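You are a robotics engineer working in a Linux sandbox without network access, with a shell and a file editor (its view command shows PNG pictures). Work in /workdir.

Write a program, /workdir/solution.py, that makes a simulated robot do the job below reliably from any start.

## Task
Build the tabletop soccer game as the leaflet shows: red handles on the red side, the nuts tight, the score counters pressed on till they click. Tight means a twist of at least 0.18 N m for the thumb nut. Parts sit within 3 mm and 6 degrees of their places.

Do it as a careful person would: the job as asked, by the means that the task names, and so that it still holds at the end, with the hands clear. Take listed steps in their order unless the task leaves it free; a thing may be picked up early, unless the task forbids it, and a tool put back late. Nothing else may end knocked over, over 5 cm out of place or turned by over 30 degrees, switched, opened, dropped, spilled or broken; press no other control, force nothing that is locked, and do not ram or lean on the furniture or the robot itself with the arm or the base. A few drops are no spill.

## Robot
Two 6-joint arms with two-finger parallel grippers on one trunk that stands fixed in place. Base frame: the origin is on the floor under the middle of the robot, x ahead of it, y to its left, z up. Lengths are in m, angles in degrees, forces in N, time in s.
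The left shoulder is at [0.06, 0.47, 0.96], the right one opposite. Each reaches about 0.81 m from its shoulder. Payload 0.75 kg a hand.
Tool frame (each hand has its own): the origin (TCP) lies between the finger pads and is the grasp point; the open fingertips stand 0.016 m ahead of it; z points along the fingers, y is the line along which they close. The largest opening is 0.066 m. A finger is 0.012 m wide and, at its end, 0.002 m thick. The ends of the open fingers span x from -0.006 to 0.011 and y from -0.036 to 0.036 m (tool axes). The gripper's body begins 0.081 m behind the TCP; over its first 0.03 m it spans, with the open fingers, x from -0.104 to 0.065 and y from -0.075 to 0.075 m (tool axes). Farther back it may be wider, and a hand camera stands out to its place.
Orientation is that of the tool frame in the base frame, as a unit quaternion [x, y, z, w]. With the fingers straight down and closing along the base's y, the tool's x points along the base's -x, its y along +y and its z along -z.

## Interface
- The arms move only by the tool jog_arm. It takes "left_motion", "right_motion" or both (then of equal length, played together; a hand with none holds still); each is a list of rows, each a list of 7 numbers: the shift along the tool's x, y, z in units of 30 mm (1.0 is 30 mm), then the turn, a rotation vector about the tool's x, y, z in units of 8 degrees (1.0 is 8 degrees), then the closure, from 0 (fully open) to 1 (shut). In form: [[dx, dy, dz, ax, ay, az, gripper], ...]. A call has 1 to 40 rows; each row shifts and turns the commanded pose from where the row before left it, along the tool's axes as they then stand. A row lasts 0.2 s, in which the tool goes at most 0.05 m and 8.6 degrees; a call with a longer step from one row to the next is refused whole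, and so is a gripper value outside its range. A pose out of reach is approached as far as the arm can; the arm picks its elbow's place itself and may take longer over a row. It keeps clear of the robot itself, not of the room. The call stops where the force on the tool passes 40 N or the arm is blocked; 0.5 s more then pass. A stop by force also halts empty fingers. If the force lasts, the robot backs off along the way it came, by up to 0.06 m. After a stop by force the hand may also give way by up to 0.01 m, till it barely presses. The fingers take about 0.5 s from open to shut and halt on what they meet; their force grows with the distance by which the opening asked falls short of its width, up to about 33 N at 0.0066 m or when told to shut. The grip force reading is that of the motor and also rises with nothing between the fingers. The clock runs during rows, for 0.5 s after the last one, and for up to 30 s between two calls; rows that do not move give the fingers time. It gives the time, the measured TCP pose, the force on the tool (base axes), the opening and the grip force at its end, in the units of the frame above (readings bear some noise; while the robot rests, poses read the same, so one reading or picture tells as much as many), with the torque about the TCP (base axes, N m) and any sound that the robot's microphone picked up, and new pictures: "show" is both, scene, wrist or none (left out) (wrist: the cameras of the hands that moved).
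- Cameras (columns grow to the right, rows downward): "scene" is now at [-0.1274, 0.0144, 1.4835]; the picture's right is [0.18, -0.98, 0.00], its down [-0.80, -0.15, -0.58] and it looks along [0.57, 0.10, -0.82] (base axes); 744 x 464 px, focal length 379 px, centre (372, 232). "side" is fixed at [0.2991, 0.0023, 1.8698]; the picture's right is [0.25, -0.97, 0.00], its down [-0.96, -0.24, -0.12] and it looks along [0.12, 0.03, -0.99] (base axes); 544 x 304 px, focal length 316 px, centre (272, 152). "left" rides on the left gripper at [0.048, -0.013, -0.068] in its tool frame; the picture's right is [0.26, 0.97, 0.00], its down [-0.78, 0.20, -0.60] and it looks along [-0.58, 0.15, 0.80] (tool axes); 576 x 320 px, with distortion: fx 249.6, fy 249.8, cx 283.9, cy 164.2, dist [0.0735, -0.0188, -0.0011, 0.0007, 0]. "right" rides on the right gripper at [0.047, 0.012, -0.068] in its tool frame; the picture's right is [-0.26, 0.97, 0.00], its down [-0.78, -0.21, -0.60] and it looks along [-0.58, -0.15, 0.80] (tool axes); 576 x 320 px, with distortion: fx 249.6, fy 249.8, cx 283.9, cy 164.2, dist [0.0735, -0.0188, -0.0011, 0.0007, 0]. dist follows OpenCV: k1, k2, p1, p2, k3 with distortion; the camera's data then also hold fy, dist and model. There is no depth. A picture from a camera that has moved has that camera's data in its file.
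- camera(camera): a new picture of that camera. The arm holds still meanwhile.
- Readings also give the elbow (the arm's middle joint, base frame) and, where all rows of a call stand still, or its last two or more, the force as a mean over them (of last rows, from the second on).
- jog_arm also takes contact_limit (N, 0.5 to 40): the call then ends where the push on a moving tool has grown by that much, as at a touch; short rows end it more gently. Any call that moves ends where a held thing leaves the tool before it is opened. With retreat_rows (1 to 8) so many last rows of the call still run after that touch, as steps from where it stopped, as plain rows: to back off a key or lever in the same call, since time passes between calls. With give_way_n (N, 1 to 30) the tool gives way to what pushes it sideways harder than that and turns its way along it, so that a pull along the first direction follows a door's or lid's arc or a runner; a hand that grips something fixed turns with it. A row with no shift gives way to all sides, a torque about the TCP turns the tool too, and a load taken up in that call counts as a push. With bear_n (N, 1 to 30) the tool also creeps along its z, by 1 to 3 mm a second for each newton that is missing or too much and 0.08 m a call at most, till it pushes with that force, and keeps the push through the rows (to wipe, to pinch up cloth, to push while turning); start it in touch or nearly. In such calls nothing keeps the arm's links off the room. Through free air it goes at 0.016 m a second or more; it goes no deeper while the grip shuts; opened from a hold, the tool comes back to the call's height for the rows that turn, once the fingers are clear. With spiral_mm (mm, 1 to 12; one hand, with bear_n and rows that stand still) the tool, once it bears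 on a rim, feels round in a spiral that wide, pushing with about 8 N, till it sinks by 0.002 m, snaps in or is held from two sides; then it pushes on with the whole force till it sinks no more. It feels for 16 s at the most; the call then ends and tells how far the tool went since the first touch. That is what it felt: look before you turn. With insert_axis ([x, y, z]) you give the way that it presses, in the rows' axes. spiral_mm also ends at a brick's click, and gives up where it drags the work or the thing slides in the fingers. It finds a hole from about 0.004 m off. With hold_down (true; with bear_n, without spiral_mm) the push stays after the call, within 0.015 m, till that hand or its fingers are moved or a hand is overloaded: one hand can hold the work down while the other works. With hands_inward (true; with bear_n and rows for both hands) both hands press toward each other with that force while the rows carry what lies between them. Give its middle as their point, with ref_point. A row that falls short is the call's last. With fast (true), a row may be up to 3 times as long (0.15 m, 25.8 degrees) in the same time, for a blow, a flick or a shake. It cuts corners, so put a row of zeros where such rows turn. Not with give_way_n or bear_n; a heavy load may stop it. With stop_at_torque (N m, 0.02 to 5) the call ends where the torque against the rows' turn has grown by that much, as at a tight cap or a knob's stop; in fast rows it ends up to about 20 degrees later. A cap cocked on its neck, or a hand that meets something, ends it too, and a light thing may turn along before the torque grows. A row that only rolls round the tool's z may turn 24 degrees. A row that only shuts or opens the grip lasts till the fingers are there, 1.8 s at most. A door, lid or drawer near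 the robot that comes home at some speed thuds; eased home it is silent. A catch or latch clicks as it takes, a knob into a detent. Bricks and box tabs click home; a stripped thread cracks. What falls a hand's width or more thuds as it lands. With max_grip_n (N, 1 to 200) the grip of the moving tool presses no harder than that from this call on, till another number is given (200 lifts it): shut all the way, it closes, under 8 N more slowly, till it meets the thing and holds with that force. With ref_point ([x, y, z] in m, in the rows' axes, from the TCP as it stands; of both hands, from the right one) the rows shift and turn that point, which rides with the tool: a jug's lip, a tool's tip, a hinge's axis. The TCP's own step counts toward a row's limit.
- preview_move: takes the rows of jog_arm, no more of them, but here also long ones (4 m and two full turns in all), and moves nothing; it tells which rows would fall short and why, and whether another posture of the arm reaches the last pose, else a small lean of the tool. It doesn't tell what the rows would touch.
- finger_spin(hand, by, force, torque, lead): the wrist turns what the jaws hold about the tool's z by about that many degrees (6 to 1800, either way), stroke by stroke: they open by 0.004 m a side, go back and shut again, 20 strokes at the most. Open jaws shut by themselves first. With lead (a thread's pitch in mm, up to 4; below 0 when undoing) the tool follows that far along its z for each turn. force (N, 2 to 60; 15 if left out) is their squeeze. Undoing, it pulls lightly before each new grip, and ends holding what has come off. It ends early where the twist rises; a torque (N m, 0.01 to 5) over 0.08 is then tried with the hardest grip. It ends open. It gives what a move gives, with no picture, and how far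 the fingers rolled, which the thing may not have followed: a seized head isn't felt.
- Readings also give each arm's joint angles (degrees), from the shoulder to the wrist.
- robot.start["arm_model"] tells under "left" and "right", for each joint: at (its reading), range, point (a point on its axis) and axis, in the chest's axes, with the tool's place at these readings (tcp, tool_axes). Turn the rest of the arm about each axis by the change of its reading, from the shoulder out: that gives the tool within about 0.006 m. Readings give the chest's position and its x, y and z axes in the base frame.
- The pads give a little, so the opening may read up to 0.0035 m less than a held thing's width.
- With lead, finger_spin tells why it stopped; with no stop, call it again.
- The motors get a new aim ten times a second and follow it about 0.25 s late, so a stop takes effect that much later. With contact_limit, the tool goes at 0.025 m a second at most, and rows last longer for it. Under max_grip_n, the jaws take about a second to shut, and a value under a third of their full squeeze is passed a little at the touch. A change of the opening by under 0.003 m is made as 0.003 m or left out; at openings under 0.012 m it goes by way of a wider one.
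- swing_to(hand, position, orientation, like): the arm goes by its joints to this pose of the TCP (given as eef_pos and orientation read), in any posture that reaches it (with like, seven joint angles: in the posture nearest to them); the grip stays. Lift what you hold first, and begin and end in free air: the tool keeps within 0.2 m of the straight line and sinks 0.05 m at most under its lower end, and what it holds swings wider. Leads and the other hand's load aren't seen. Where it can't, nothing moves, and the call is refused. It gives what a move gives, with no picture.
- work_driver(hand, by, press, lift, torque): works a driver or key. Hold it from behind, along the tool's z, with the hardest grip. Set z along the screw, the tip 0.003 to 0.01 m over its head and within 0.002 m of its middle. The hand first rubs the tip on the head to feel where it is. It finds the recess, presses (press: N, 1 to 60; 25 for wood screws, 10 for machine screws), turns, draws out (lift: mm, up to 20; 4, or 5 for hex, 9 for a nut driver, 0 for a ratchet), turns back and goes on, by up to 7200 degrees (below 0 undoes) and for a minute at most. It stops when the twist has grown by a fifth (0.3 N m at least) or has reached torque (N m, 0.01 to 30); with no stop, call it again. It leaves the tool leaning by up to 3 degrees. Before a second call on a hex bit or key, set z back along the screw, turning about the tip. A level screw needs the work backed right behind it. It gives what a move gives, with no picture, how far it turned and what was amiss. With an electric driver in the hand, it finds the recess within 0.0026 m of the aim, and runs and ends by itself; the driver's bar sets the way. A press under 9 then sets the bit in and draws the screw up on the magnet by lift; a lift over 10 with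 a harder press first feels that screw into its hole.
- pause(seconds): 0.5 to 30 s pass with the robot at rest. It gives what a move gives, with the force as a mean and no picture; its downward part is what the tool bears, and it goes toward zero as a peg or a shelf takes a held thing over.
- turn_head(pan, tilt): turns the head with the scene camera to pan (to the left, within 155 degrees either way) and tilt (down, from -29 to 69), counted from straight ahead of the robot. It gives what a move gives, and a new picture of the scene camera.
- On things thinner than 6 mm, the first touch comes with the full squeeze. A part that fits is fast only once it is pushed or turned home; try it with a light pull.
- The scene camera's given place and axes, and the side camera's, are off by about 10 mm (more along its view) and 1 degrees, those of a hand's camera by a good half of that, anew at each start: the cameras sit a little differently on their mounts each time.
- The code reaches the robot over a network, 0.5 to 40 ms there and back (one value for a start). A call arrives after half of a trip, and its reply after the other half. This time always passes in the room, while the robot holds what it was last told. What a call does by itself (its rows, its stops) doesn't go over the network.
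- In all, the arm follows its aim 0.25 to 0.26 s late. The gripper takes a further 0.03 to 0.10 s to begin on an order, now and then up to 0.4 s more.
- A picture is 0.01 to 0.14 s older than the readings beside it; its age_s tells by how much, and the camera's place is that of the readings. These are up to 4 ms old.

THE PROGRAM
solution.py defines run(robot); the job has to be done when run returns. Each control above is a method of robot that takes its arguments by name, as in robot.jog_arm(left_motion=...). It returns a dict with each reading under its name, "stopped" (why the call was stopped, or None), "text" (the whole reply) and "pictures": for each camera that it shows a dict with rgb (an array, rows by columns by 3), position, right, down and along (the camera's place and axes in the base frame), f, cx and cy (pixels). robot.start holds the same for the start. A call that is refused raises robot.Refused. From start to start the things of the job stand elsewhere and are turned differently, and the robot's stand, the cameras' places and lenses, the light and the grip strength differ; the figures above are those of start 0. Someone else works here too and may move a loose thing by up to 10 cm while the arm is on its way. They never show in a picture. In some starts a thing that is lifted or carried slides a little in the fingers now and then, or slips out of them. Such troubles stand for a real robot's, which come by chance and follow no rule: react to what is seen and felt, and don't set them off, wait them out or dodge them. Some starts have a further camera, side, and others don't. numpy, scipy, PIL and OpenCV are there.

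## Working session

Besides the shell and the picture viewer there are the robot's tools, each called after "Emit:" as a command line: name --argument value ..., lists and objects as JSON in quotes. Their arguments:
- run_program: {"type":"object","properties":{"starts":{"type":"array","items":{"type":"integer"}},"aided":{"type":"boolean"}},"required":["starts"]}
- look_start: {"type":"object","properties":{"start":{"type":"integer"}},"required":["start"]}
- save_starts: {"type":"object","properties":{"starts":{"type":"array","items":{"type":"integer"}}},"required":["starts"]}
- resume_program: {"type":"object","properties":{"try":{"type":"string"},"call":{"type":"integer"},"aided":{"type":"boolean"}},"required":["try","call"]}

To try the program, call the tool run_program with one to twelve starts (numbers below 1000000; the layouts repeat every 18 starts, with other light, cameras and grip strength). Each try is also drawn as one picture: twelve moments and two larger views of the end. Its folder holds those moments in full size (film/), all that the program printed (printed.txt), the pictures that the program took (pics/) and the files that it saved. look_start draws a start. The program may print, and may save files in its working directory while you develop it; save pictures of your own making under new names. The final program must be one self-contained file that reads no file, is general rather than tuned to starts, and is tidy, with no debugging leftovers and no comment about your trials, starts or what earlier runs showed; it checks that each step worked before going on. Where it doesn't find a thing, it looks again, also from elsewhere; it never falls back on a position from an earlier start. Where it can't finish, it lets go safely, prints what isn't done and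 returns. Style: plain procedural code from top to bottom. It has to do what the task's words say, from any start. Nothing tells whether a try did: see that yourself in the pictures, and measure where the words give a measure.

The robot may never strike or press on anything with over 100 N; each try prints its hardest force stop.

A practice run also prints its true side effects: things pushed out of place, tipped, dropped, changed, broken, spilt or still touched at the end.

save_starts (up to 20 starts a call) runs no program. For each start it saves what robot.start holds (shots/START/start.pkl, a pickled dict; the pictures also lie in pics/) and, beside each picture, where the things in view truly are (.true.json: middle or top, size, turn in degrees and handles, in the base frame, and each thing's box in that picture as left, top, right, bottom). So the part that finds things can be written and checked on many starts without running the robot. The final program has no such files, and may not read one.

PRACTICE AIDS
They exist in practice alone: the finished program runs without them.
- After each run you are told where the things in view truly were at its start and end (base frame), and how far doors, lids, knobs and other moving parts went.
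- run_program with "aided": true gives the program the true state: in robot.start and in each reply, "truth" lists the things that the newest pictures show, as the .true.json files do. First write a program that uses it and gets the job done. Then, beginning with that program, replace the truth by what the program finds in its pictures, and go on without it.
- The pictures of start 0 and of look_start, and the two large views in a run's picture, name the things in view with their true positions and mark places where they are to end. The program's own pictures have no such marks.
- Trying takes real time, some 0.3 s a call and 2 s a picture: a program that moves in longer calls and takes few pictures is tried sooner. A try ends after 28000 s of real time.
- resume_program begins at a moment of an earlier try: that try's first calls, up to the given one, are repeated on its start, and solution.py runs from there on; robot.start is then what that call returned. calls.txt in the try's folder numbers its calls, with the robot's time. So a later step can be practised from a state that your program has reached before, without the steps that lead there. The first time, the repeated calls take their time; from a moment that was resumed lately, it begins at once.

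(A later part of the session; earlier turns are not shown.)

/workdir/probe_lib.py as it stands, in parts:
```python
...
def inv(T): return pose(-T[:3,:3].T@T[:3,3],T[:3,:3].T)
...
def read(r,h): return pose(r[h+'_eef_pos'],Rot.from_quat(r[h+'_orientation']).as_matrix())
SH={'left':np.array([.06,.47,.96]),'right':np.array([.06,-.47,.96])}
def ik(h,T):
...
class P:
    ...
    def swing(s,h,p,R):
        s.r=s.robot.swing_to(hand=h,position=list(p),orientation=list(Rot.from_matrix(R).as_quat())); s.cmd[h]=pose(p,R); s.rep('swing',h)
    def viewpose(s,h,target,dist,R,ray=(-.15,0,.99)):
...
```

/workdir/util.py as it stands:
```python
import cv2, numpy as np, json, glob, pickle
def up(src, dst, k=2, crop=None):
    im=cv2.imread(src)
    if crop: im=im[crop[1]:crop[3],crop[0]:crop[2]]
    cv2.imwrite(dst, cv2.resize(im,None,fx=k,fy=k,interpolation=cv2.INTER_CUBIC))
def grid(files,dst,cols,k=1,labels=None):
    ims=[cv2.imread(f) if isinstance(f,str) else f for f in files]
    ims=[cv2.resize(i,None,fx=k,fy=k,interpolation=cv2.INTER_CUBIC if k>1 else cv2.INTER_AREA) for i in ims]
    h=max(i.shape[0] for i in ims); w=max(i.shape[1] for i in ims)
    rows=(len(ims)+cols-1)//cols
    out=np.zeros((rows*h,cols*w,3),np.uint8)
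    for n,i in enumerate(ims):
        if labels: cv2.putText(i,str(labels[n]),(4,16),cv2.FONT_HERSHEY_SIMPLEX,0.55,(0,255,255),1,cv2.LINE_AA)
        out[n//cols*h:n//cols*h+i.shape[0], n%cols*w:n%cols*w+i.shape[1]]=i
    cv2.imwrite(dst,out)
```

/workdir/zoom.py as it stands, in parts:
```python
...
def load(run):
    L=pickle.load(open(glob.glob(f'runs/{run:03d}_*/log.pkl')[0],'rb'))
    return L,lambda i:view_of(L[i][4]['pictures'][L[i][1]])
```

View /workdir/v/a.png

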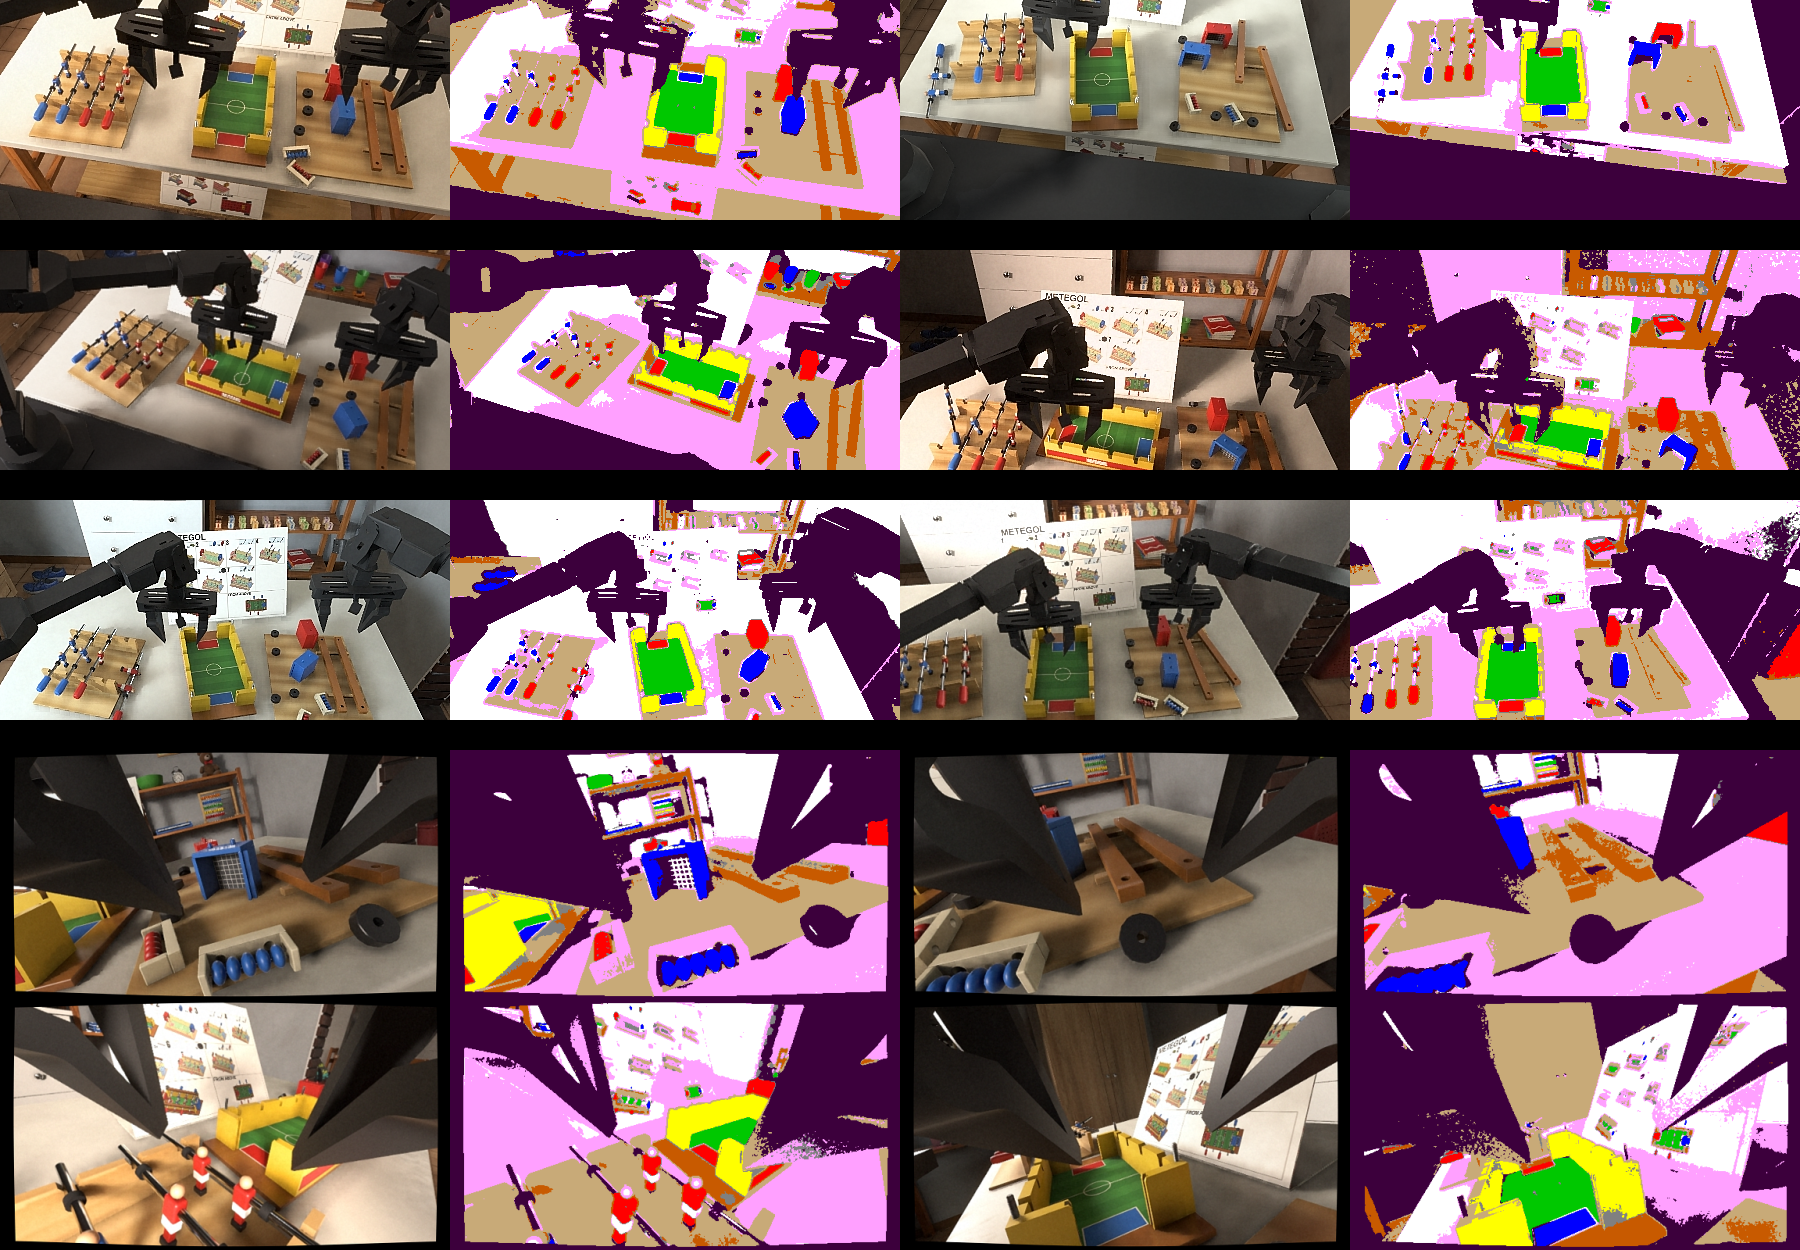

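```bash
cd /workdir; mkdir -p src; cat > src/a_geometry.py <<'E'
import cv2
import numpy as np
from scipy.optimize import least_squares
from scipy.spatial import ConvexHull
from scipy.spatial.transform import Rotation

MM = 0.001
DEG = np.pi / 180
UP = np.array([0.0, 0.0, 1.0])


# ---------------------------------------------------------------- poses (4 x 4 matrices, also in stacks)

def pose(p=(0, 0, 0), R=np.eye(3)):
    p, R = np.asarray(p, float), np.asarray(R, float)
    T = np.zeros(np.broadcast_shapes(p.shape[:-1], R.shape[:-2]) + (4, 4))
    T[..., :3, :3], T[..., :3, 3], T[..., 3, 3] = R, p, 1
    return T


def rotation(vector):
    vector = np.asarray(vector, float)
    return Rotation.from_rotvec(vector.reshape(-1, 3)).as_matrix().reshape(vector.shape[:-1] + (3, 3))


def turn(axis, degrees):
    """A pose that turns about 'x', 'y', 'z' or a unit vector."""
    axis = np.eye(3)["xyz".index(axis)] if isinstance(axis, str) else np.asarray(axis)
    return pose(R=rotation(np.asarray(degrees)[..., None] * DEG * axis))


def shift(x=0.0, y=0.0, z=0.0):
    return pose(np.stack(np.broadcast_arrays(x, y, z), -1))


def inverse(T):
    R = np.swapaxes(T[..., :3, :3], -1, -2)
    return pose(-(R @ T[..., :3, 3:])[..., 0], R)


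def apply(T, points):
    """Points (n x 3) under a pose, or under each pose of a stack."""
    points = np.asarray(points, float)
    if points.ndim == 1:
        return T[..., :3, :3] @ points + T[..., :3, 3]
    return points @ np.swapaxes(T[..., :3, :3], -1, -2) + T[..., None, :3, 3]


def turn_of(T):
    """The rotation vector of a pose, in degrees."""
    return Rotation.from_matrix(T[:3, :3]).as_rotvec() / DEG


def nudged(T, x):
    """T shifted by x[:3] (mm) and turned about its own origin by x[3:] (degrees), both in the outer axes."""
    x = np.asarray(x, float)
    return pose(T[..., :3, 3] + x[..., :3] * MM, rotation(x[..., 3:] * DEG) @ T[..., :3, :3])


def nudge_between(A, B):
    """The x for which nudged(A, x) is B."""
    return np.r_[(B[:3, 3] - A[:3, 3]) / MM, turn_of(B @ inverse(A))]


def yaw_of(T):
    return np.arctan2(T[..., 1, 0], T[..., 0, 0]) / DEG


def wrapped(degrees):
    return (degrees + 180) % 360 - 180


def length(v):
    return np.linalg.norm(v, axis=-1)


def ramp(x, zero_at, one_at):
    return np.clip((x - zero_at) / (one_at - zero_at), 0, 1)


# ---------------------------------------------------------------- solids made of coloured convex pieces (mm)

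def block(x0, x1, y0, y1, z0, z1):
    return np.array([[x, y, z] for x in (x0, x1) for y in (y0, y1) for z in (z0, z1)], float)


def prism(outline, axis, start, end):
    return np.array([np.insert(np.array(p, float), axis, t) for p in outline for t in (start, end)])


def lathe(profile, axis=2, at=(0, 0, 0), sides=16):
    """A turned piece; the profile lists (place along the axis, radius)."""
    angles = np.arange(sides) * 2 * np.pi / sides
    return np.array([np.insert([r * np.cos(a), r * np.sin(a)], axis, h) for h, r in profile for a in angles]) + at


def solid(pieces, step=2.0):
    """Face planes, corners and points along the edges of a list of (colour, corners)."""
    planes, first, corners, marks = [], [], [], []
    for _, points in pieces:
        points = np.asarray(points, float) * MM
        hull = ConvexHull(points)
        faces, face = np.unique(np.round(hull.equations, 6) + 0.0, axis=0, return_inverse=True)
        face = face.ravel()
        first.append(len(planes))
        planes += list(faces)
        corners.append(points[hull.vertices])
        for s, neighbours in enumerate(hull.neighbors):
            for j, t in enumerate(neighbours):
                n1, n2 = faces[face[s], :3], faces[face[t], :3]
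                a, b = points[np.delete(hull.simplices[s], j)]
                span = length(b - a)
                if t > s and n1 @ n2 < 0.9999 and span > 0.5 * MM:
                    count = max(1, round(span / MM / step))
                    along = (np.arange(count)[:, None] + 0.5) / count
                    marks.append(np.c_[a + (b - a) * along, np.tile(np.r_[(b - a) / span, n1, n2], (count, 1))])
    marks = np.vstack(marks)
    return dict(planes=np.array(planes, np.float32), first=np.array(first), corners=corners,
                colours=np.array([COLOURS.index(c) for c, _ in pieces] + [-1]),
                p=marks[:, :3], tangent=marks[:, 3:6], n1=marks[:, 6:9], n2=marks[:, 9:])


def cast(model, C, rays):
    """Depth, colour and face normal met by camera rays; C is the solid's pose in the camera."""
    planes = model["planes"]
    slope = planes[:, :3] @ (rays @ C[:3, :3]).T.astype(np.float32)
    slope[np.abs(slope) < 1e-9] = 1e-9
    t = -(planes[:, :3] @ inverse(C)[:3, 3] + planes[:, 3]).astype(np.float32)[:, None] / slope
    entries = np.where(slope < 0, t, -np.inf)
    near = np.maximum.reduceat(entries, model["first"])
    far = np.minimum.reduceat(np.where(slope > 0, t, np.inf), model["first"])
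    near = np.where((near <= far) & (near > 0), near, np.inf)
    piece, depth = near.argmin(0), near.min(0)
    owner = np.searchsorted(model["first"], np.arange(len(planes)), "right") - 1
    face = np.where(owner[:, None] == piece, entries, -np.inf).argmax(0)
    return depth, model["colours"][np.where(np.isfinite(depth), piece, -1)], planes[face, :3]


COLOURS = ["red", "blue", "yellow", "green", "brown", "tan", "cream", "black", "other"]
E
cat > src/c_vision.py <<'E'


# ---------------------------------------------------------------- pictures

def view_of(picture):
    """A picture without distortion, with its camera's matrix K and given pose T."""
    K = np.array([[picture["f"], 0, picture["cx"]], [0, picture.get("fy", picture["f"]), picture["cy"]], [0, 0, 1.0]])
    rgb = picture["rgb"].astype(np.float32)
    hidden = np.zeros(rgb.shape[:2], bool)
    if "dist" in picture:
        u, v = cv2.initUndistortRectifyMap(K, np.array(picture["dist"]), None, K, rgb.shape[1::-1], cv2.CV_32F)
        rgb = cv2.remap(rgb, u, v, cv2.INTER_CUBIC, borderMode=cv2.BORDER_REPLICATE).clip(0, 255)
        hidden = (u < 2) | (v < 2) | (u > rgb.shape[1] - 3) | (v > rgb.shape[0] - 3)
    hidden[:2] = hidden[-2:] = hidden[:, :2] = hidden[:, -2:] = True
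    left, _, right = np.linalg.svd(np.c_[picture["right"], picture["down"], picture["along"]])
    return dict(K=K, rgb=rgb, hidden=hidden, T=pose(picture["position"], left @ right), white=np.ones(3), layers={})


def project(view, points):
    """Pixels of points in the camera's frame."""
    K = view["K"]
    return points[..., :2] / np.maximum(points[..., 2:], 1e-3) * K[[0, 1], [0, 1]] + K[:2, 2]


def rays_of(view, pixels):
    K, pixels = view["K"], np.asarray(pixels, float)
    return np.concatenate([(pixels - K[:2, 2]) / K[[0, 1], [0, 1]], np.ones(pixels.shape[:-1] + (1,))], -1)


def on_plane(view, pixels, z):
    """Where the pixels' rays meet the level plane at height z."""
    d = rays_of(view, pixels) @ view["T"][:3, :3].T
    return view["T"][:3, 3] + d * (z - view["T"][2, 3]) / np.minimum(d[..., 2:], -1e-3)


def at_pixels(image, pixels, *channel):
    u = np.clip(pixels[..., 0] + 0.5, 0, image.shape[1] - 1).astype(int)
    v = np.clip(pixels[..., 1] + 0.5, 0, image.shape[0] - 1).astype(int)
    return image[(v, u) + channel]


def between_pixels(image, pixels):
    pixels = pixels.astype(np.float32)
    return cv2.remap(image, pixels[..., 0], pixels[..., 1], cv2.INTER_LINEAR, borderMode=cv2.BORDER_REPLICATE)


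def white_of(view):
    """The colour cast, from the grey table top."""
    rgb = cv2.blur(view["rgb"], (5, 5))[::4, ::4]
    spots = on_plane(view, np.mgrid[:view["rgb"].shape[0]:4, :view["rgb"].shape[1]:4][::-1].transpose(1, 2, 0), TABLE)
    top = rgb.max(2)
    grey = (top > 90) & (top < 245) & (rgb.min(2) > 0.72 * top) & ~view["hidden"][::4, ::4]
    grey &= (np.abs(spots[..., 0] - 0.55) < 0.25) & (np.abs(spots[..., 1]) < 0.6)
    return np.median(rgb[grey] / rgb[grey].mean(1, keepdims=True), 0) if grey.sum() > 100 else None


def colour_maps(view):
    """For each of COLOURS, how much each pixel looks like it (0 to 1)."""
    rgb = cv2.GaussianBlur(view["rgb"], (0, 0), 0.6) / view["white"].astype(np.float32) / 255 + 0.01
    hue, sat, value = cv2.split(cv2.cvtColor(rgb, cv2.COLOR_RGB2HSV))
    hue = (hue + 60) % 360 - 60

    def band(a, b, c, d):
        return ramp(hue, a, b) * ramp(hue, d, c) * ramp(value, 0.06, 0.14)

    return np.dstack([band(-30, -15, 8, 15) * ramp(sat, 0.35, 0.55),
                      band(185, 200, 235, 255) * ramp(sat, 0.25, 0.42),
                      band(35, 41, 60, 70) * ramp(sat, 0.52, 0.66),
                      band(65, 85, 150, 170) * ramp(sat, 0.2, 0.38),
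                      band(8, 14, 27, 33) * ramp(sat, 0.4, 0.55),
                      band(22, 29, 46, 56) * ramp(sat, 0.2, 0.32) * ramp(sat, 0.7, 0.58),
                      band(15, 28, 60, 75) * ramp(sat, 0.04, 0.1) * ramp(sat, 0.38, 0.26) * ramp(value, 0.22, 0.38),
                      ramp(value, 0.42, 0.22) * ramp(sat * value, 0.11, 0.05),
                      np.zeros_like(hue)])


def layers(view, blur):
    """The colour maps and the edge strength in eight directions, smeared over about `blur` pixels."""
    if "sharp" not in view["layers"]:
        smooth = cv2.GaussianBlur(np.sqrt(view["rgb"] + 10), (0, 0), 0.7)
        gx, gy = cv2.Sobel(smooth, -1, 1, 0) / 8, cv2.Sobel(smooth, -1, 0, 1) / 8
        xx, yy, xy = (gx * gx).sum(2), (gy * gy).sum(2), (gx * gy).sum(2)
        strength = ramp(np.sqrt(xx + yy), 0.12, 0.6)
        angle = np.arctan2(2 * xy, xx - yy) / 2
        edges = [strength * np.cos(angle - k * np.pi / 8) ** 8 for k in range(8)]
        view["layers"]["sharp"] = np.dstack([colour_maps(view)] + edges).astype(np.float32)
    if blur not in view["layers"]:
        stack = cv2.GaussianBlur(view["layers"]["sharp"] * ~view["hidden"][..., None], (0, 0), blur)
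        stack[..., len(COLOURS):] = np.minimum(stack[..., len(COLOURS):] * (0.75 + 0.5 * blur), 1)
        stack[view["hidden"]] = 0
        view["layers"][blur] = stack
    return view["layers"][blur]


def in_sight(view, points, blockers):
    """Which points (camera frame) lie in the open picture and behind none of the blockers (solid, pose in the camera)."""
    clear = (points[:, 2] > 0.02) & ~at_pixels(view["hidden"], project(view, points))
    for model, C in blockers:
        if clear.any():
            clear[clear] = cast(model, C, points[clear] / points[clear, 2:])[0] > points[clear, 2] - 1.5 * MM
    return clear


def outline(view, model, C, blockers=(), most=500):
    """The solid's visible edge points: places (its own frame), normals in the picture, and the colours on both sides."""
    sight = model["p"] - inverse(C)[:3, 3]
    front1, front2 = (model["n1"] * sight).sum(1) < 0, (model["n2"] * sight).sum(1) < 0
    crease = (model["n1"] * model["n2"]).sum(1) < 0.75
    chosen = np.flatnonzero((front1 != front2) | (front1 & crease))
    chosen = chosen[in_sight(view, apply(C, model["p"][chosen]), ())]
    if len(chosen) > 2 * most:
        chosen = chosen[np.linspace(0, len(chosen) - 1, 2 * most).astype(int)]
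    points = apply(C, model["p"][chosen])
    pixels = project(view, points)
    along = project(view, points + model["tangent"][chosen] @ C[:3, :3].T * 1e-4) - pixels
    normals = np.c_[-along[:, 1], along[:, 0]] / (length(along)[:, None] + 1e-12)
    depth1, colour1, face1 = cast(model, C, rays_of(view, pixels - 0.25 * normals))
    depth2, colour2, face2 = cast(model, C, rays_of(view, pixels + 0.25 * normals))
    real = np.abs(np.minimum(depth1, depth2) - points[:, 2]) < MM + 0.006 * points[:, 2]
    real &= (colour1 != colour2) | ((face1 * face2).sum(1) < 0.75)
    real[real] = in_sight(view, points[real], blockers)
    return model["p"][chosen[real]], normals[real], colour1[real], colour2[real]


def template(view, model, C, blockers=(), most=150):
    """Points of the solid (its own frame) with the layer that each should show, and weights."""
    places, normals, colour1, colour2 = outline(view, model, C, blockers, most)
    if len(places) < 8:
        return None
    points = apply(C, places)
    pixels = project(view, points)
    low, high = pixels.min(0), pixels.max(0)
    spots = rays_of(view, low + (high - low) * (np.arange(2 * most)[:, None] * [0.7548777, 0.5698403] % 1))
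    depth, colour, _ = cast(model, C, spots)
    inner = (colour >= 0) & (colour != COLOURS.index("other"))
    spots, colour = spots[inner] * depth[inner, None], colour[inner]
    inner = in_sight(view, spots, blockers)
    spots, colour = spots[inner], colour[inner]
    border = colour1 != colour2
    direction = np.round(np.arctan2(normals[:, 1], normals[:, 0]) / (np.pi / 8)).astype(int) % 8
    edge_weight = np.where(border, 1, 0.4)
    parts = [(points, len(COLOURS) + direction, 0.5 * edge_weight / edge_weight.sum()),
             (spots, colour, np.full(len(spots), 0.3 / max(len(spots), 1)))]
    share = 0.2 / max(((colour1 >= 0) & border).sum() + ((colour2 >= 0) & border).sum(), 1)
    for own, side in ((colour1, -1), (colour2, 1)):
        k = border & (own >= 0)
        for sign in (1, -1):
            beside = rays_of(view, pixels[k] + 1.5 * side * sign * normals[k]) * points[k, 2:]
            parts.append((beside, own[k], np.full(k.sum(), sign * share)))
    points, layer, weight = (np.concatenate(column) for column in zip(*parts))
    return apply(inverse(C), points), layer, weight


def rating(view, pattern, poses, blur):
    """How well the template fits at each pose (in the camera): about 0.8 for a clean match, 0.2 for none."""
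    places, layer, weight = pattern
    return at_pixels(layers(view, blur), project(view, apply(poses, places)), layer) @ weight


def search(view, model, T, spread, blockers=(), tries=500, rounds=2):
    """The best matching pose near T; spread holds the doubt in x, y, z (mm) and about x, y, z (degrees)."""
    eye = inverse(view["T"])
    blockers = [(m, eye @ B) for m, B in blockers]
    spread = np.asarray(spread, float)
    random = np.random.default_rng(0)
    middle, cover, best = np.zeros(6), np.eye(6), 0.0
    scale = view["K"][0, 0] * MM / max((eye @ T)[2, 3], 0.05)
    blurs = [b for b in (8, 4, 2) if b <= 0.6 * scale * spread[:3].max()] + [1]
    for blur in blurs:
        pattern = template(view, model, eye @ nudged(T, middle * spread), blockers)
        if pattern is None:
            return T, 0.0
        for _ in range(rounds):
            x = middle + random.standard_normal((tries, 6)) @ np.linalg.cholesky(cover).T
            x[0] = middle
            fit = rating(view, pattern, eye @ nudged(T, x * spread), blur)
            top = np.argsort(0.002 * (x * x).sum(1) - fit)[:tries // 20]
            middle, best = x[top[0]], fit[top[0]]
            cover = 1.3 * (x[top] - middle).T @ (x[top] - middle) / len(top) + 0.1 * cover
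    return nudged(T, middle * spread), best


def nearest_edges(view, pixels, normals, colour1, colour2, reach):
    """How far along its normal the picture's edge lies from each pixel, and how clear it is."""
    steps = np.arange(-reach - 1.5, reach + 1.51, 0.5)
    lines = pixels[:, None] + steps[:, None] * normals[:, None]
    sideways = np.c_[normals[:, 1], -normals[:, 0]][:, None]
    profile = sum(between_pixels(view["rgb"], lines + k * sideways) for k in (-1, 0, 1)) / 3
    change = length(profile[:, 4:] - profile[:, :-4])
    stack, steps = layers(view, 1), steps[2:-2]
    agreement = 0
    for colour, sign in ((colour1, -1), (colour2, 1)):
        shown = at_pixels(stack, lines, colour[:, None]) * ((colour >= 0) & (colour1 != colour2))[:, None]
        agreement = agreement + sign * (shown[:, 4:] - shown[:, :-4])
    peak = (change > np.roll(change, 1, 1)) & (change >= np.roll(change, -1, 1)) & (change > 8)
    peak[:, [0, -1]] = False
    peak &= ~at_pixels(view["hidden"], lines[:, 2:-2])
    merit = peak * np.sqrt(np.minimum(change, 80)) * np.exp(1.5 * agreement - (steps / reach) ** 2)
    row, best = np.arange(len(pixels)), merit.argmax(1).clip(1, len(steps) - 2)
    a, b, c = change[row, best - 1], change[row, best], change[row, best + 1]
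    offset = steps[best] + 0.25 * (a - c) / np.minimum(a - 2 * b + c, -1e-6)
    return offset, np.where(merit.max(1) > 0, np.minimum(b / 30, 1), 0)


def edge_terms(view, model, T, blockers, reach):
    """Edge offsets (pixels), their weights and how they change with a nudge of T."""
    eye = inverse(view["T"])
    places, normals, colour1, colour2 = outline(view, model, eye @ T, [(m, eye @ B) for m, B in blockers])
    if not len(places):
        return np.zeros((0, 6)), np.zeros(0), np.zeros(0)
    points = apply(eye @ T, places)
    pixels = project(view, points)
    offset, weight = nearest_edges(view, pixels, normals, colour1, colour2, reach)
    pull = np.c_[normals, -(normals * points[:, :2]).sum(1) / points[:, 2]] * view["K"][0, 0] / points[:, 2:]
    pull = pull @ eye[:3, :3]
    _, cell, crowd = np.unique((pixels // 6) @ [1, 4096], return_inverse=True, return_counts=True)
    weight = weight * np.where(colour1 == colour2, 0.5, 1) / crowd[cell]
    return np.c_[pull * MM, np.cross(places @ T[:3, :3].T, pull) * DEG], offset, weight


def refine(views, model, T, spread, blockers=(), expected=None, reaches=(3, 2, 1.5, 1.5)):
    """Fits the solid's edges to the pictures. Gives the pose, the share of edges met and the pose's information matrix."""
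    expected = T if expected is None else expected
    prior = np.diag(1 / np.square(spread)) if np.ndim(spread) == 1 else spread
    for reach in reaches:
        J, offset, clarity = (np.concatenate(c) for c in zip(*[edge_terms(v, model, T, blockers, reach) for v in views]))
        if len(offset) < 8:
            return T, 0.0, prior
        x, back = np.zeros(6), nudge_between(T, expected)
        for width in (reach, 0.6 * reach, 0.4 * reach, 0.4 * reach):
            weight = 2 * clarity / (1 + ((offset - J @ x) / width) ** 2) ** 2
            information = J.T @ (J * weight[:, None]) + prior
            x = np.linalg.solve(information, J.T @ (weight * offset) + prior @ back)
        met = np.mean((np.abs(offset - J @ x) < 0.8) & (clarity > 0))
        T = nudged(T, x)
    return T, met, information
E
cat > dev.py <<'E'
import glob,pickle,sys,time,os
from util import up,grid
for _f in sorted(glob.glob('/workdir/src/*.py')): exec(compile(open(_f).read(),_f,'exec'))
np.set_printoptions(precision=2,suppress=True,linewidth=200)
if 'TABLE' not in globals(): TABLE=.74
def loadrun(run):
    L=pickle.load(open(glob.glob(f'/workdir/runs/{run:03d}_*/log.pkl')[0],'rb'))
    return L,lambda i:view_of(L[i][4]['pictures'][L[i][1]])
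def draw(v,items,k=3,flip=True,crop=None,gamma=1,blockers=()):
    im=cv2.resize((255*(v['rgb'][:,:,::-1]/255)**gamma).astype(np.uint8),None,fx=k,fy=k,interpolation=cv2.INTER_CUBIC)
    eye=inverse(v['T']); allp=[]
    for m,T in items:
        p,n,_,_=outline(v,m,eye@T,[(a,eye@b) for a,b in blockers],4000)
        uv=project(v,apply(eye@T,p)); allp.append(uv)
        for p in (uv+.5)*k-.5: cv2.circle(im,tuple(int(x*16) for x in p),10,(255,0,255),-1,cv2.LINE_AA,4)
    if crop=='auto':
        uv=np.vstack(allp); a=np.maximum(uv.min(0)-15,0).astype(int); b=(uv.max(0)+15).astype(int)
        im=im[int(a[1]*k):int(b[1]*k),int(a[0]*k):int(b[0]*k)]; crop=None
    if flip: im=im[::-1,::-1].copy()
    if crop: im=im[int(crop[1]*k):int(crop[3]*k),int(crop[0]*k):int(crop[2]*k)].copy()
    return im.copy()
def fitto(im,w,h):
    s=min(w/im.shape[1],h/im.shape[0]); return cv2.resize(im,None,fx=s,fy=s,interpolation=cv2.INTER_AREA if s<1 else cv2.INTER_CUBIC)
def readpose(r,h): return pose(r[h+'_eef_pos'],Rotation.from_quat(r[h+'_orientation']).as_matrix())
def jointsof(r,h): return np.array(r[h+'_joint angles'])[[0,1,3,4,5,6]]*([1]*6 if h=='right' else [-1,1,1,-1,1,-1])
def wedge(w,s,back=-55):
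    k=(16-back)/36
    return np.array([[-5,0,16],[5,0,16],[-5,1.53,16],[5,1.53,16]]+[[x,y,back] for x in (-5-12.4*k,5+7.5*k) for y in (3.45*k,1.53+15.77*k)])*[1,s,1]+[0,s*w*500,0]
def hidefingers(v,G,w,grow=5):
    m=np.zeros(v['hidden'].shape,np.uint8)
    for s in (1,-1):
        cv2.fillConvexPoly(m,cv2.convexHull(project(v,apply(inverse(G),wedge(w,s)*MM)).round().astype(np.int32)),1)
    v['hidden']=v['hidden']|(cv2.dilate(m,np.ones((grow,grow)))>0)
E
cat > t.py <<'E'
from dev import *
import b2
Pb=pickle.load(open('box4.pkl','rb'))[0]
box=solid([({'line':'other','steel':'other'}.get(c,c),p) for c,p in b2.box(**Pb)])
L,V=loadrun(6)
B=pose([.445,.08,.74])@turn('z',-90)
off={'right':(0.5,3.2,-2.4),'left':(9.1,-8.5,-14.8)}
out=[];ims=[]
for i in list(range(2,18))+list(range(19,35)):
    h,r=L[i][1],L[i][4]; v=V(i); Tr=readpose(r,h); G=pose(np.array(off[h])*MM)@inverse(Tr)@v['T']; v['T']=Tr@G
    hidefingers(v,G,r[h+'_opening'])
    w=white_of(v); 
    if w is not None: v['white']=w
    t=time.time()
    T,s=search(v,box,B,[15,15,8,2,2,3],tries=800,rounds=3)
    T,met,H=refine([v],box,T,[30,30,30,5,5,5])
    true=B@inverse(T)@v['T']@inverse(G)
    print(i,h,w,'%.2f %.2f %.2fs'%(s,met,time.time()-t),nudge_between(Tr,true),np.sqrt(np.diag(np.linalg.inv(H))))
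    out.append((h,jointsof(r,h),Tr,G,inverse(v['T'])@T,H,v['T'],T,met,L[i][2],L[i-1][2]))
    if i in (2,7,12,20,25,30): ims.append(draw(v,[(box,T)],1.5))
pickle.dump(out,open('kin6.pkl','wb'))
grid(ims,'v/a.png',2)
E
rm -f v/*; python3 t.py
```

```text
2 right [1.06 1.03 0.91] 0.77 0.80 0.52s [-0.45 -0.93 -0.46 -1.17 -1.62 -1.15] [0.11 0.34 0.24 0.13 0.15 0.08]
3 right [1.06 1.03 0.91] 0.81 0.91 0.70s [-6.24  3.84  0.44 -0.77 -1.7  -0.44] [0.16 0.11 0.29 0.11 0.18 0.06]
4 right [1.07 1.02 0.89] 0.78 0.85 0.90s [-6.03 12.12  4.57  1.23 -2.05  0.68] [0.22 0.19 0.44 0.18 0.14 0.1 ]
5 right [1.1  1.02 0.88] 0.71 0.76 1.09s [-6.6  -4.59  2.81  2.49 -0.79  1.87] [0.24 0.57 0.53 0.21 0.12 0.07]
6 right [1.05 1.02 0.93] 0.82 0.87 1.12s [-10.24   7.72   2.21   0.86  -1.71   1.09] [0.29 0.14 0.29 0.13 0.18 0.16]
7 right [1.06 1.03 0.91] 0.84 0.90 0.72s [-4.29  4.89  1.16  0.01 -1.78 -0.47] [0.18 0.11 0.29 0.11 0.21 0.09]
8 right [1.06 1.03 0.91] 0.82 0.78 0.78s [-3.33  2.81 -1.97 -0.53 -1.77 -1.3 ] [0.15 0.11 0.32 0.11 0.18 0.07]
9 right [1.06 1.02 0.92] 0.86 0.93 0.73s [-4.27  2.35 -1.65 -0.6  -1.18 -0.39] [0.15 0.08 0.24 0.08 0.19 0.07]
10 right [1.09 1.03 0.89] 0.80 0.83 0.65s [ 1.02  3.41  2.05  0.15 -1.85 -0.7 ] [0.09 0.15 0.27 0.11 0.14 0.05]
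11 right [1.08 1.02 0.9 ] 0.76 0.88 0.62s [-9.29  4.78  2.67  0.99 -1.33  1.24] [0.18 0.19 0.24 0.1  0.1  0.09]
12 right [1.06 1.03 0.91] 0.82 0.82 0.82s [-2.89  1.29  0.8  -0.49 -2.12 -0.84] [0.1  0.19 0.22 0.12 0.15 0.09]
13 right [1.06 1.02 0.92] 0.82 0.75 0.69s [-1.99 -0.06  1.19 -0.6  -1.65 -0.22] [0.1  0.42 0.27 0.13 0.14 0.08]
14 right [1.07 1.03 0.9 ] 0.78 0.89 0.71s [-5.09  0.27 -3.59 -1.78 -1.21 -0.77] [0.2  0.32 0.4  0.11 0.2  0.08]
15 right [1.05 1.02 0.93] 0.81 0.91 0.73s [-6.1   6.94  2.65  0.35 -1.33  0.26] [0.3  0.11 0.39 0.11 0.23 0.09]
16 right [1.06 1.03 0.91] 0.82 0.89 0.87s [-7.35  4.26  1.91  0.59 -1.68  0.34] [0.33 0.14 0.34 0.15 0.18 0.17]
17 right [1.08 1.03 0.89] 0.81 0.85 0.92s [-7.07  6.68  2.98  0.25 -2.15 -0.06] [0.2  0.12 0.38 0.13 0.17 0.07]
19 left [1.11 1.01 0.87] 0.79 0.90 0.88s [-2.9   0.27  1.13 -1.35  1.99 -0.07] [0.15 0.1  0.3  0.12 0.17 0.08]
20 left [1.11 1.01 0.88] 0.80 0.93 0.72s [-2.83  0.02 -0.29 -1.24  1.97 -0.06] [0.12 0.13 0.24 0.15 0.15 0.09]
21 left [1.1  1.01 0.88] 0.80 0.80 0.71s [-1.38  4.11 -0.52 -0.38  0.81  0.48] [0.18 0.12 0.23 0.1  0.13 0.09]
22 left [1.11 1.01 0.88] 0.81 0.90 0.71s [-2.41  2.18 -0.7  -0.97  1.65  0.3 ] [0.3  0.1  0.42 0.11 0.23 0.07]
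23 left [1.1  1.01 0.88] 0.84 0.83 0.71s [ 0.82  4.45 -1.22 -0.28  1.6   0.47] [0.26 0.13 0.28 0.12 0.2  0.13]
24 left [1.11 1.01 0.88] 0.82 0.72 0.78s [-1.5   3.15 -1.63 -0.56  2.15 -0.43] [0.13 0.13 0.18 0.1  0.17 0.08]
25 left [1.11 1.01 0.87] 0.82 0.90 0.76s [-3.24  0.4   0.65 -1.29  2.05 -0.14] [0.16 0.09 0.29 0.11 0.15 0.07]
26 left [1.11 1.01 0.88] 0.79 0.81 0.44s [-3.41  4.85 -1.1  -0.3   1.2   0.1 ] [0.21 0.17 0.33 0.14 0.16 0.09]
27 left [1.1  1.01 0.89] 0.78 0.84 0.50s [-0.92  6.77 -2.39  0.76  0.85  1.26] [0.2  0.2  0.27 0.1  0.12 0.09]
28 left [1.1  1.01 0.88] 0.82 0.89 0.73s [-2.87 -0.4   0.77 -1.21  1.86 -0.36] [0.21 0.2  0.49 0.2  0.23 0.11]
29 left [1.1  1.01 0.88] 0.81 0.88 0.53s [ 0.71  3.57  2.63 -1.25  0.1   0.08] [0.19 0.29 0.34 0.11 0.18 0.08]
30 left [1.12 1.02 0.86] 0.81 0.86 0.49s [ 0.42  3.63  1.45 -0.58  0.97 -0.25] [0.1  0.26 0.3  0.17 0.14 0.07]
31 left [1.1  1.01 0.89] 0.81 0.85 0.69s [-2.03  7.72 -4.68  0.97  1.24  0.89] [0.15 0.13 0.16 0.1  0.07 0.08]
32 left [1.11 1.02 0.87] 0.83 0.84 0.94s [-0.93  0.96 -2.29  0.52  2.28  0.38] [0.24 0.21 0.34 0.17 0.27 0.15]
33 left [1.12 1.01 0.86] 0.80 0.83 0.69s [ 1.85  2.12  0.79 -0.77  0.23  0.79] [0.15 0.27 0.36 0.11 0.16 0.05]
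34 left [1.12 1.02 0.86] 0.82 0.88 0.73s [-0.79  6.57 -1.33  0.82  0.92  0.72] [0.23 0.36 0.38 0.15 0.14 0.09]
```

```bash
cd /workdir; cat > kin.py <<'E'
from dev import *
import probe_lib as pl
D=pickle.load(open('kin6.pkl','rb'))
B=pose([.445,.08,.74])@turn('z',-90)
def frames(h,q):
    T=shift(*pl.SH[h]); F=[]
    for ax,a,d in zip('zyyzyz',q,[(0,0,0),(0,0,0),(.06,0,.3),(0,0,.3),(0,0,0),(0,0,0)]):
        T=T@shift(*d)@turn(ax,a); F.append(T)
    return F,T@shift(z=.2)
def grav(h,q):
    F,T=frames(h,q); ax=[f[:3,'xyz'.index(a)] for f,a in zip(F,'zyyzyz')]
    ms=[(1,1.0,apply(F[1],[.03,0,.15])),(2,.8,apply(F[2],[0,0,.15])),(5,1.0,apply(F[5],[0,0,.09]))]
    return np.array([sum(m*9.8*np.cross(c-F[j][:3,3],-UP)@ax[j] for k,m,c in ms if k>=j) for j in range(6)])
def run(h,use):
    S=[d for d in D if d[0]==h]
    pre=[]
    for d in S:
        q=pl.ik(h,d[2]); c=pl.ik(h,d[9]); c0=pl.ik(h,d[10]); pre.append((q,grav(h,q),np.sign(c-c0),c-q))
    names=dict(off=(6,3.),flex=(6,1.),play=(6,.5),gplay=(6,.5),cam=(6,np.r_[2,2,2,.4,.4,.4]),box=(6,np.r_[3,3,.1,.01,.01,.5]),base=(6,np.r_[3,3,3,.5,.5,.5]),gain=(6,.02),sin=(6,1),cos=(6,1))
    use=['off','cam','box']+use
    def unpack(x):
        P={k:np.zeros(6) for k in names}
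        for n,k in enumerate(use): P[k]=x[6*n:6*n+6]*names[k][1]
        return P
    def err(x):
        P=unpack(x); E=[]
        for d,(q,g,s,e) in zip(S,pre):
            qq=q+P['off']+P['flex']*g+P['play']*s+P['gplay']*np.tanh(g*10)+P['gain']*q+P['sin']*np.sin(q*DEG)+P['cos']*np.cos(q*DEG)
            T=frames(h,qq)[1]; S0=shift(*pl.SH[h]); T=nudged(S0,P['base'])@inverse(S0)@T
            cam=T@nudged(d[3],P['cam'])
            seen=nudged(B,P['box'])@inverse(d[4])
            G=inverse(nudged(d[3],P['cam']))
            E.append(nudge_between(cam@G,seen@G))
        return np.array(E)
    r=least_squares(lambda x:np.r_[(err(x)/[.7,.7,.7,.2,.2,.2]).ravel(),x],np.zeros(6*len(use)))
    print(h,use[3:],'rms',err(r.x).std(0),'cost %.0f'%r.cost); P=unpack(r.x)
    for k in use: print('    ',k,P[k])
for h in ('right','left'):
    for use in ([],['flex'],['flex','play'],['flex','gplay'],['flex','base'],['flex','gain']): run(h,use)
E
python3 kin.py
```

```text
right [] rms [1.11 2.24 0.94 0.31 0.24 0.14] cost 157
     off [ 1.12 -0.15  0.6  -2.11 -1.91  1.94]
     cam [ 3.48  1.08 -2.92  0.13 -0.    0.04]
     box [ 0.17  0.55  0.01  0.    0.   -0.09]
right ['flex'] rms [1.14 2.01 0.82 0.35 0.22 0.13] cost 142
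     off [ 1.09 -1.18  4.33 -2.06 -1.9   1.88]
     cam [ 3.57  1.18 -2.19  0.08 -0.02  0.03]
     box [ 0.25  0.51  0.02  0.    0.   -0.06]
     flex [-0.    0.11 -0.9   0.47  0.43  0.  ]
right ['flex', 'play'] rms [1.25 1.84 0.84 0.32 0.18 0.18] cost 132
     off [ 1.12 -1.14  4.82 -2.06 -1.86  1.93]
     cam [ 3.75  1.29 -1.92  0.08  0.    0.03]
     box [ 0.3   0.78  0.02  0.    0.   -0.1 ]
     flex [ 0.    0.11 -1.03  0.07  0.42 -0.  ]
     play [ 0.04  0.03  0.   -0.16 -0.02 -0.12]
right ['flex', 'gplay'] rms [1.13 2.   0.83 0.35 0.21 0.14] cost 141
     off [ 1.09 -1.16  4.31 -2.06 -2.12  1.88]
     cam [ 3.59  1.14 -2.15  0.09 -0.01  0.03]
     box [ 0.19  0.4   0.02 -0.    0.   -0.06]
     flex [-0.    0.11 -0.91  0.5   0.11 -0.  ]
     gplay [ 0.   -0.03  0.12 -0.01  0.33  0.  ]
right ['flex', 'base'] rms [1.05 1.94 0.77 0.34 0.22 0.15] cost 134
     off [ 1.14 -1.55  4.3  -1.89 -1.71  2.07]
     cam [ 3.55  1.04 -3.74  0.06 -0.01  0.04]
     box [-0.52 -0.05  0.   -0.    0.   -0.16]
     flex [ 0.    0.15 -0.86  0.55  0.23  0.  ]
     base [ 0.52  0.05 -3.16 -0.02 -0.38  0.03]
right ['flex', 'gain'] rms [1.1  2.01 0.81 0.33 0.21 0.13] cost 136
     off [ 0.83 -2.22  1.55 -2.04 -2.04  1.87]
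     cam [ 3.67  1.25 -0.59  0.07 -0.    0.03]
     box [ 0.84  1.2   0.01  0.    0.   -0.02]
     flex [ 0.    0.21 -0.61  1.01  0.43 -0.  ]
     gain [ 0.    0.01  0.02  0.    0.01 -0.  ]Traceback (most recent call last):
  File "/workdir/kin.py", line 39, in <module>
    for use in ([],['flex'],['flex','play'],['flex','gplay'],['flex','base'],['flex','gain']): run(h,use)
                                                                                               ~~~^^^^^^^
  File "/workdir/kin.py", line 18, in run
    q=pl.ik(h,d[2]); c=pl.ik(h,d[9]); c0=pl.ik(h,d[10]); pre.append((q,grav(h,q),np.sign(c-c0),c-q))
                                                                                         ~^~~
TypeError: unsupported operand type(s) for -: 'float' and 'NoneType'
```

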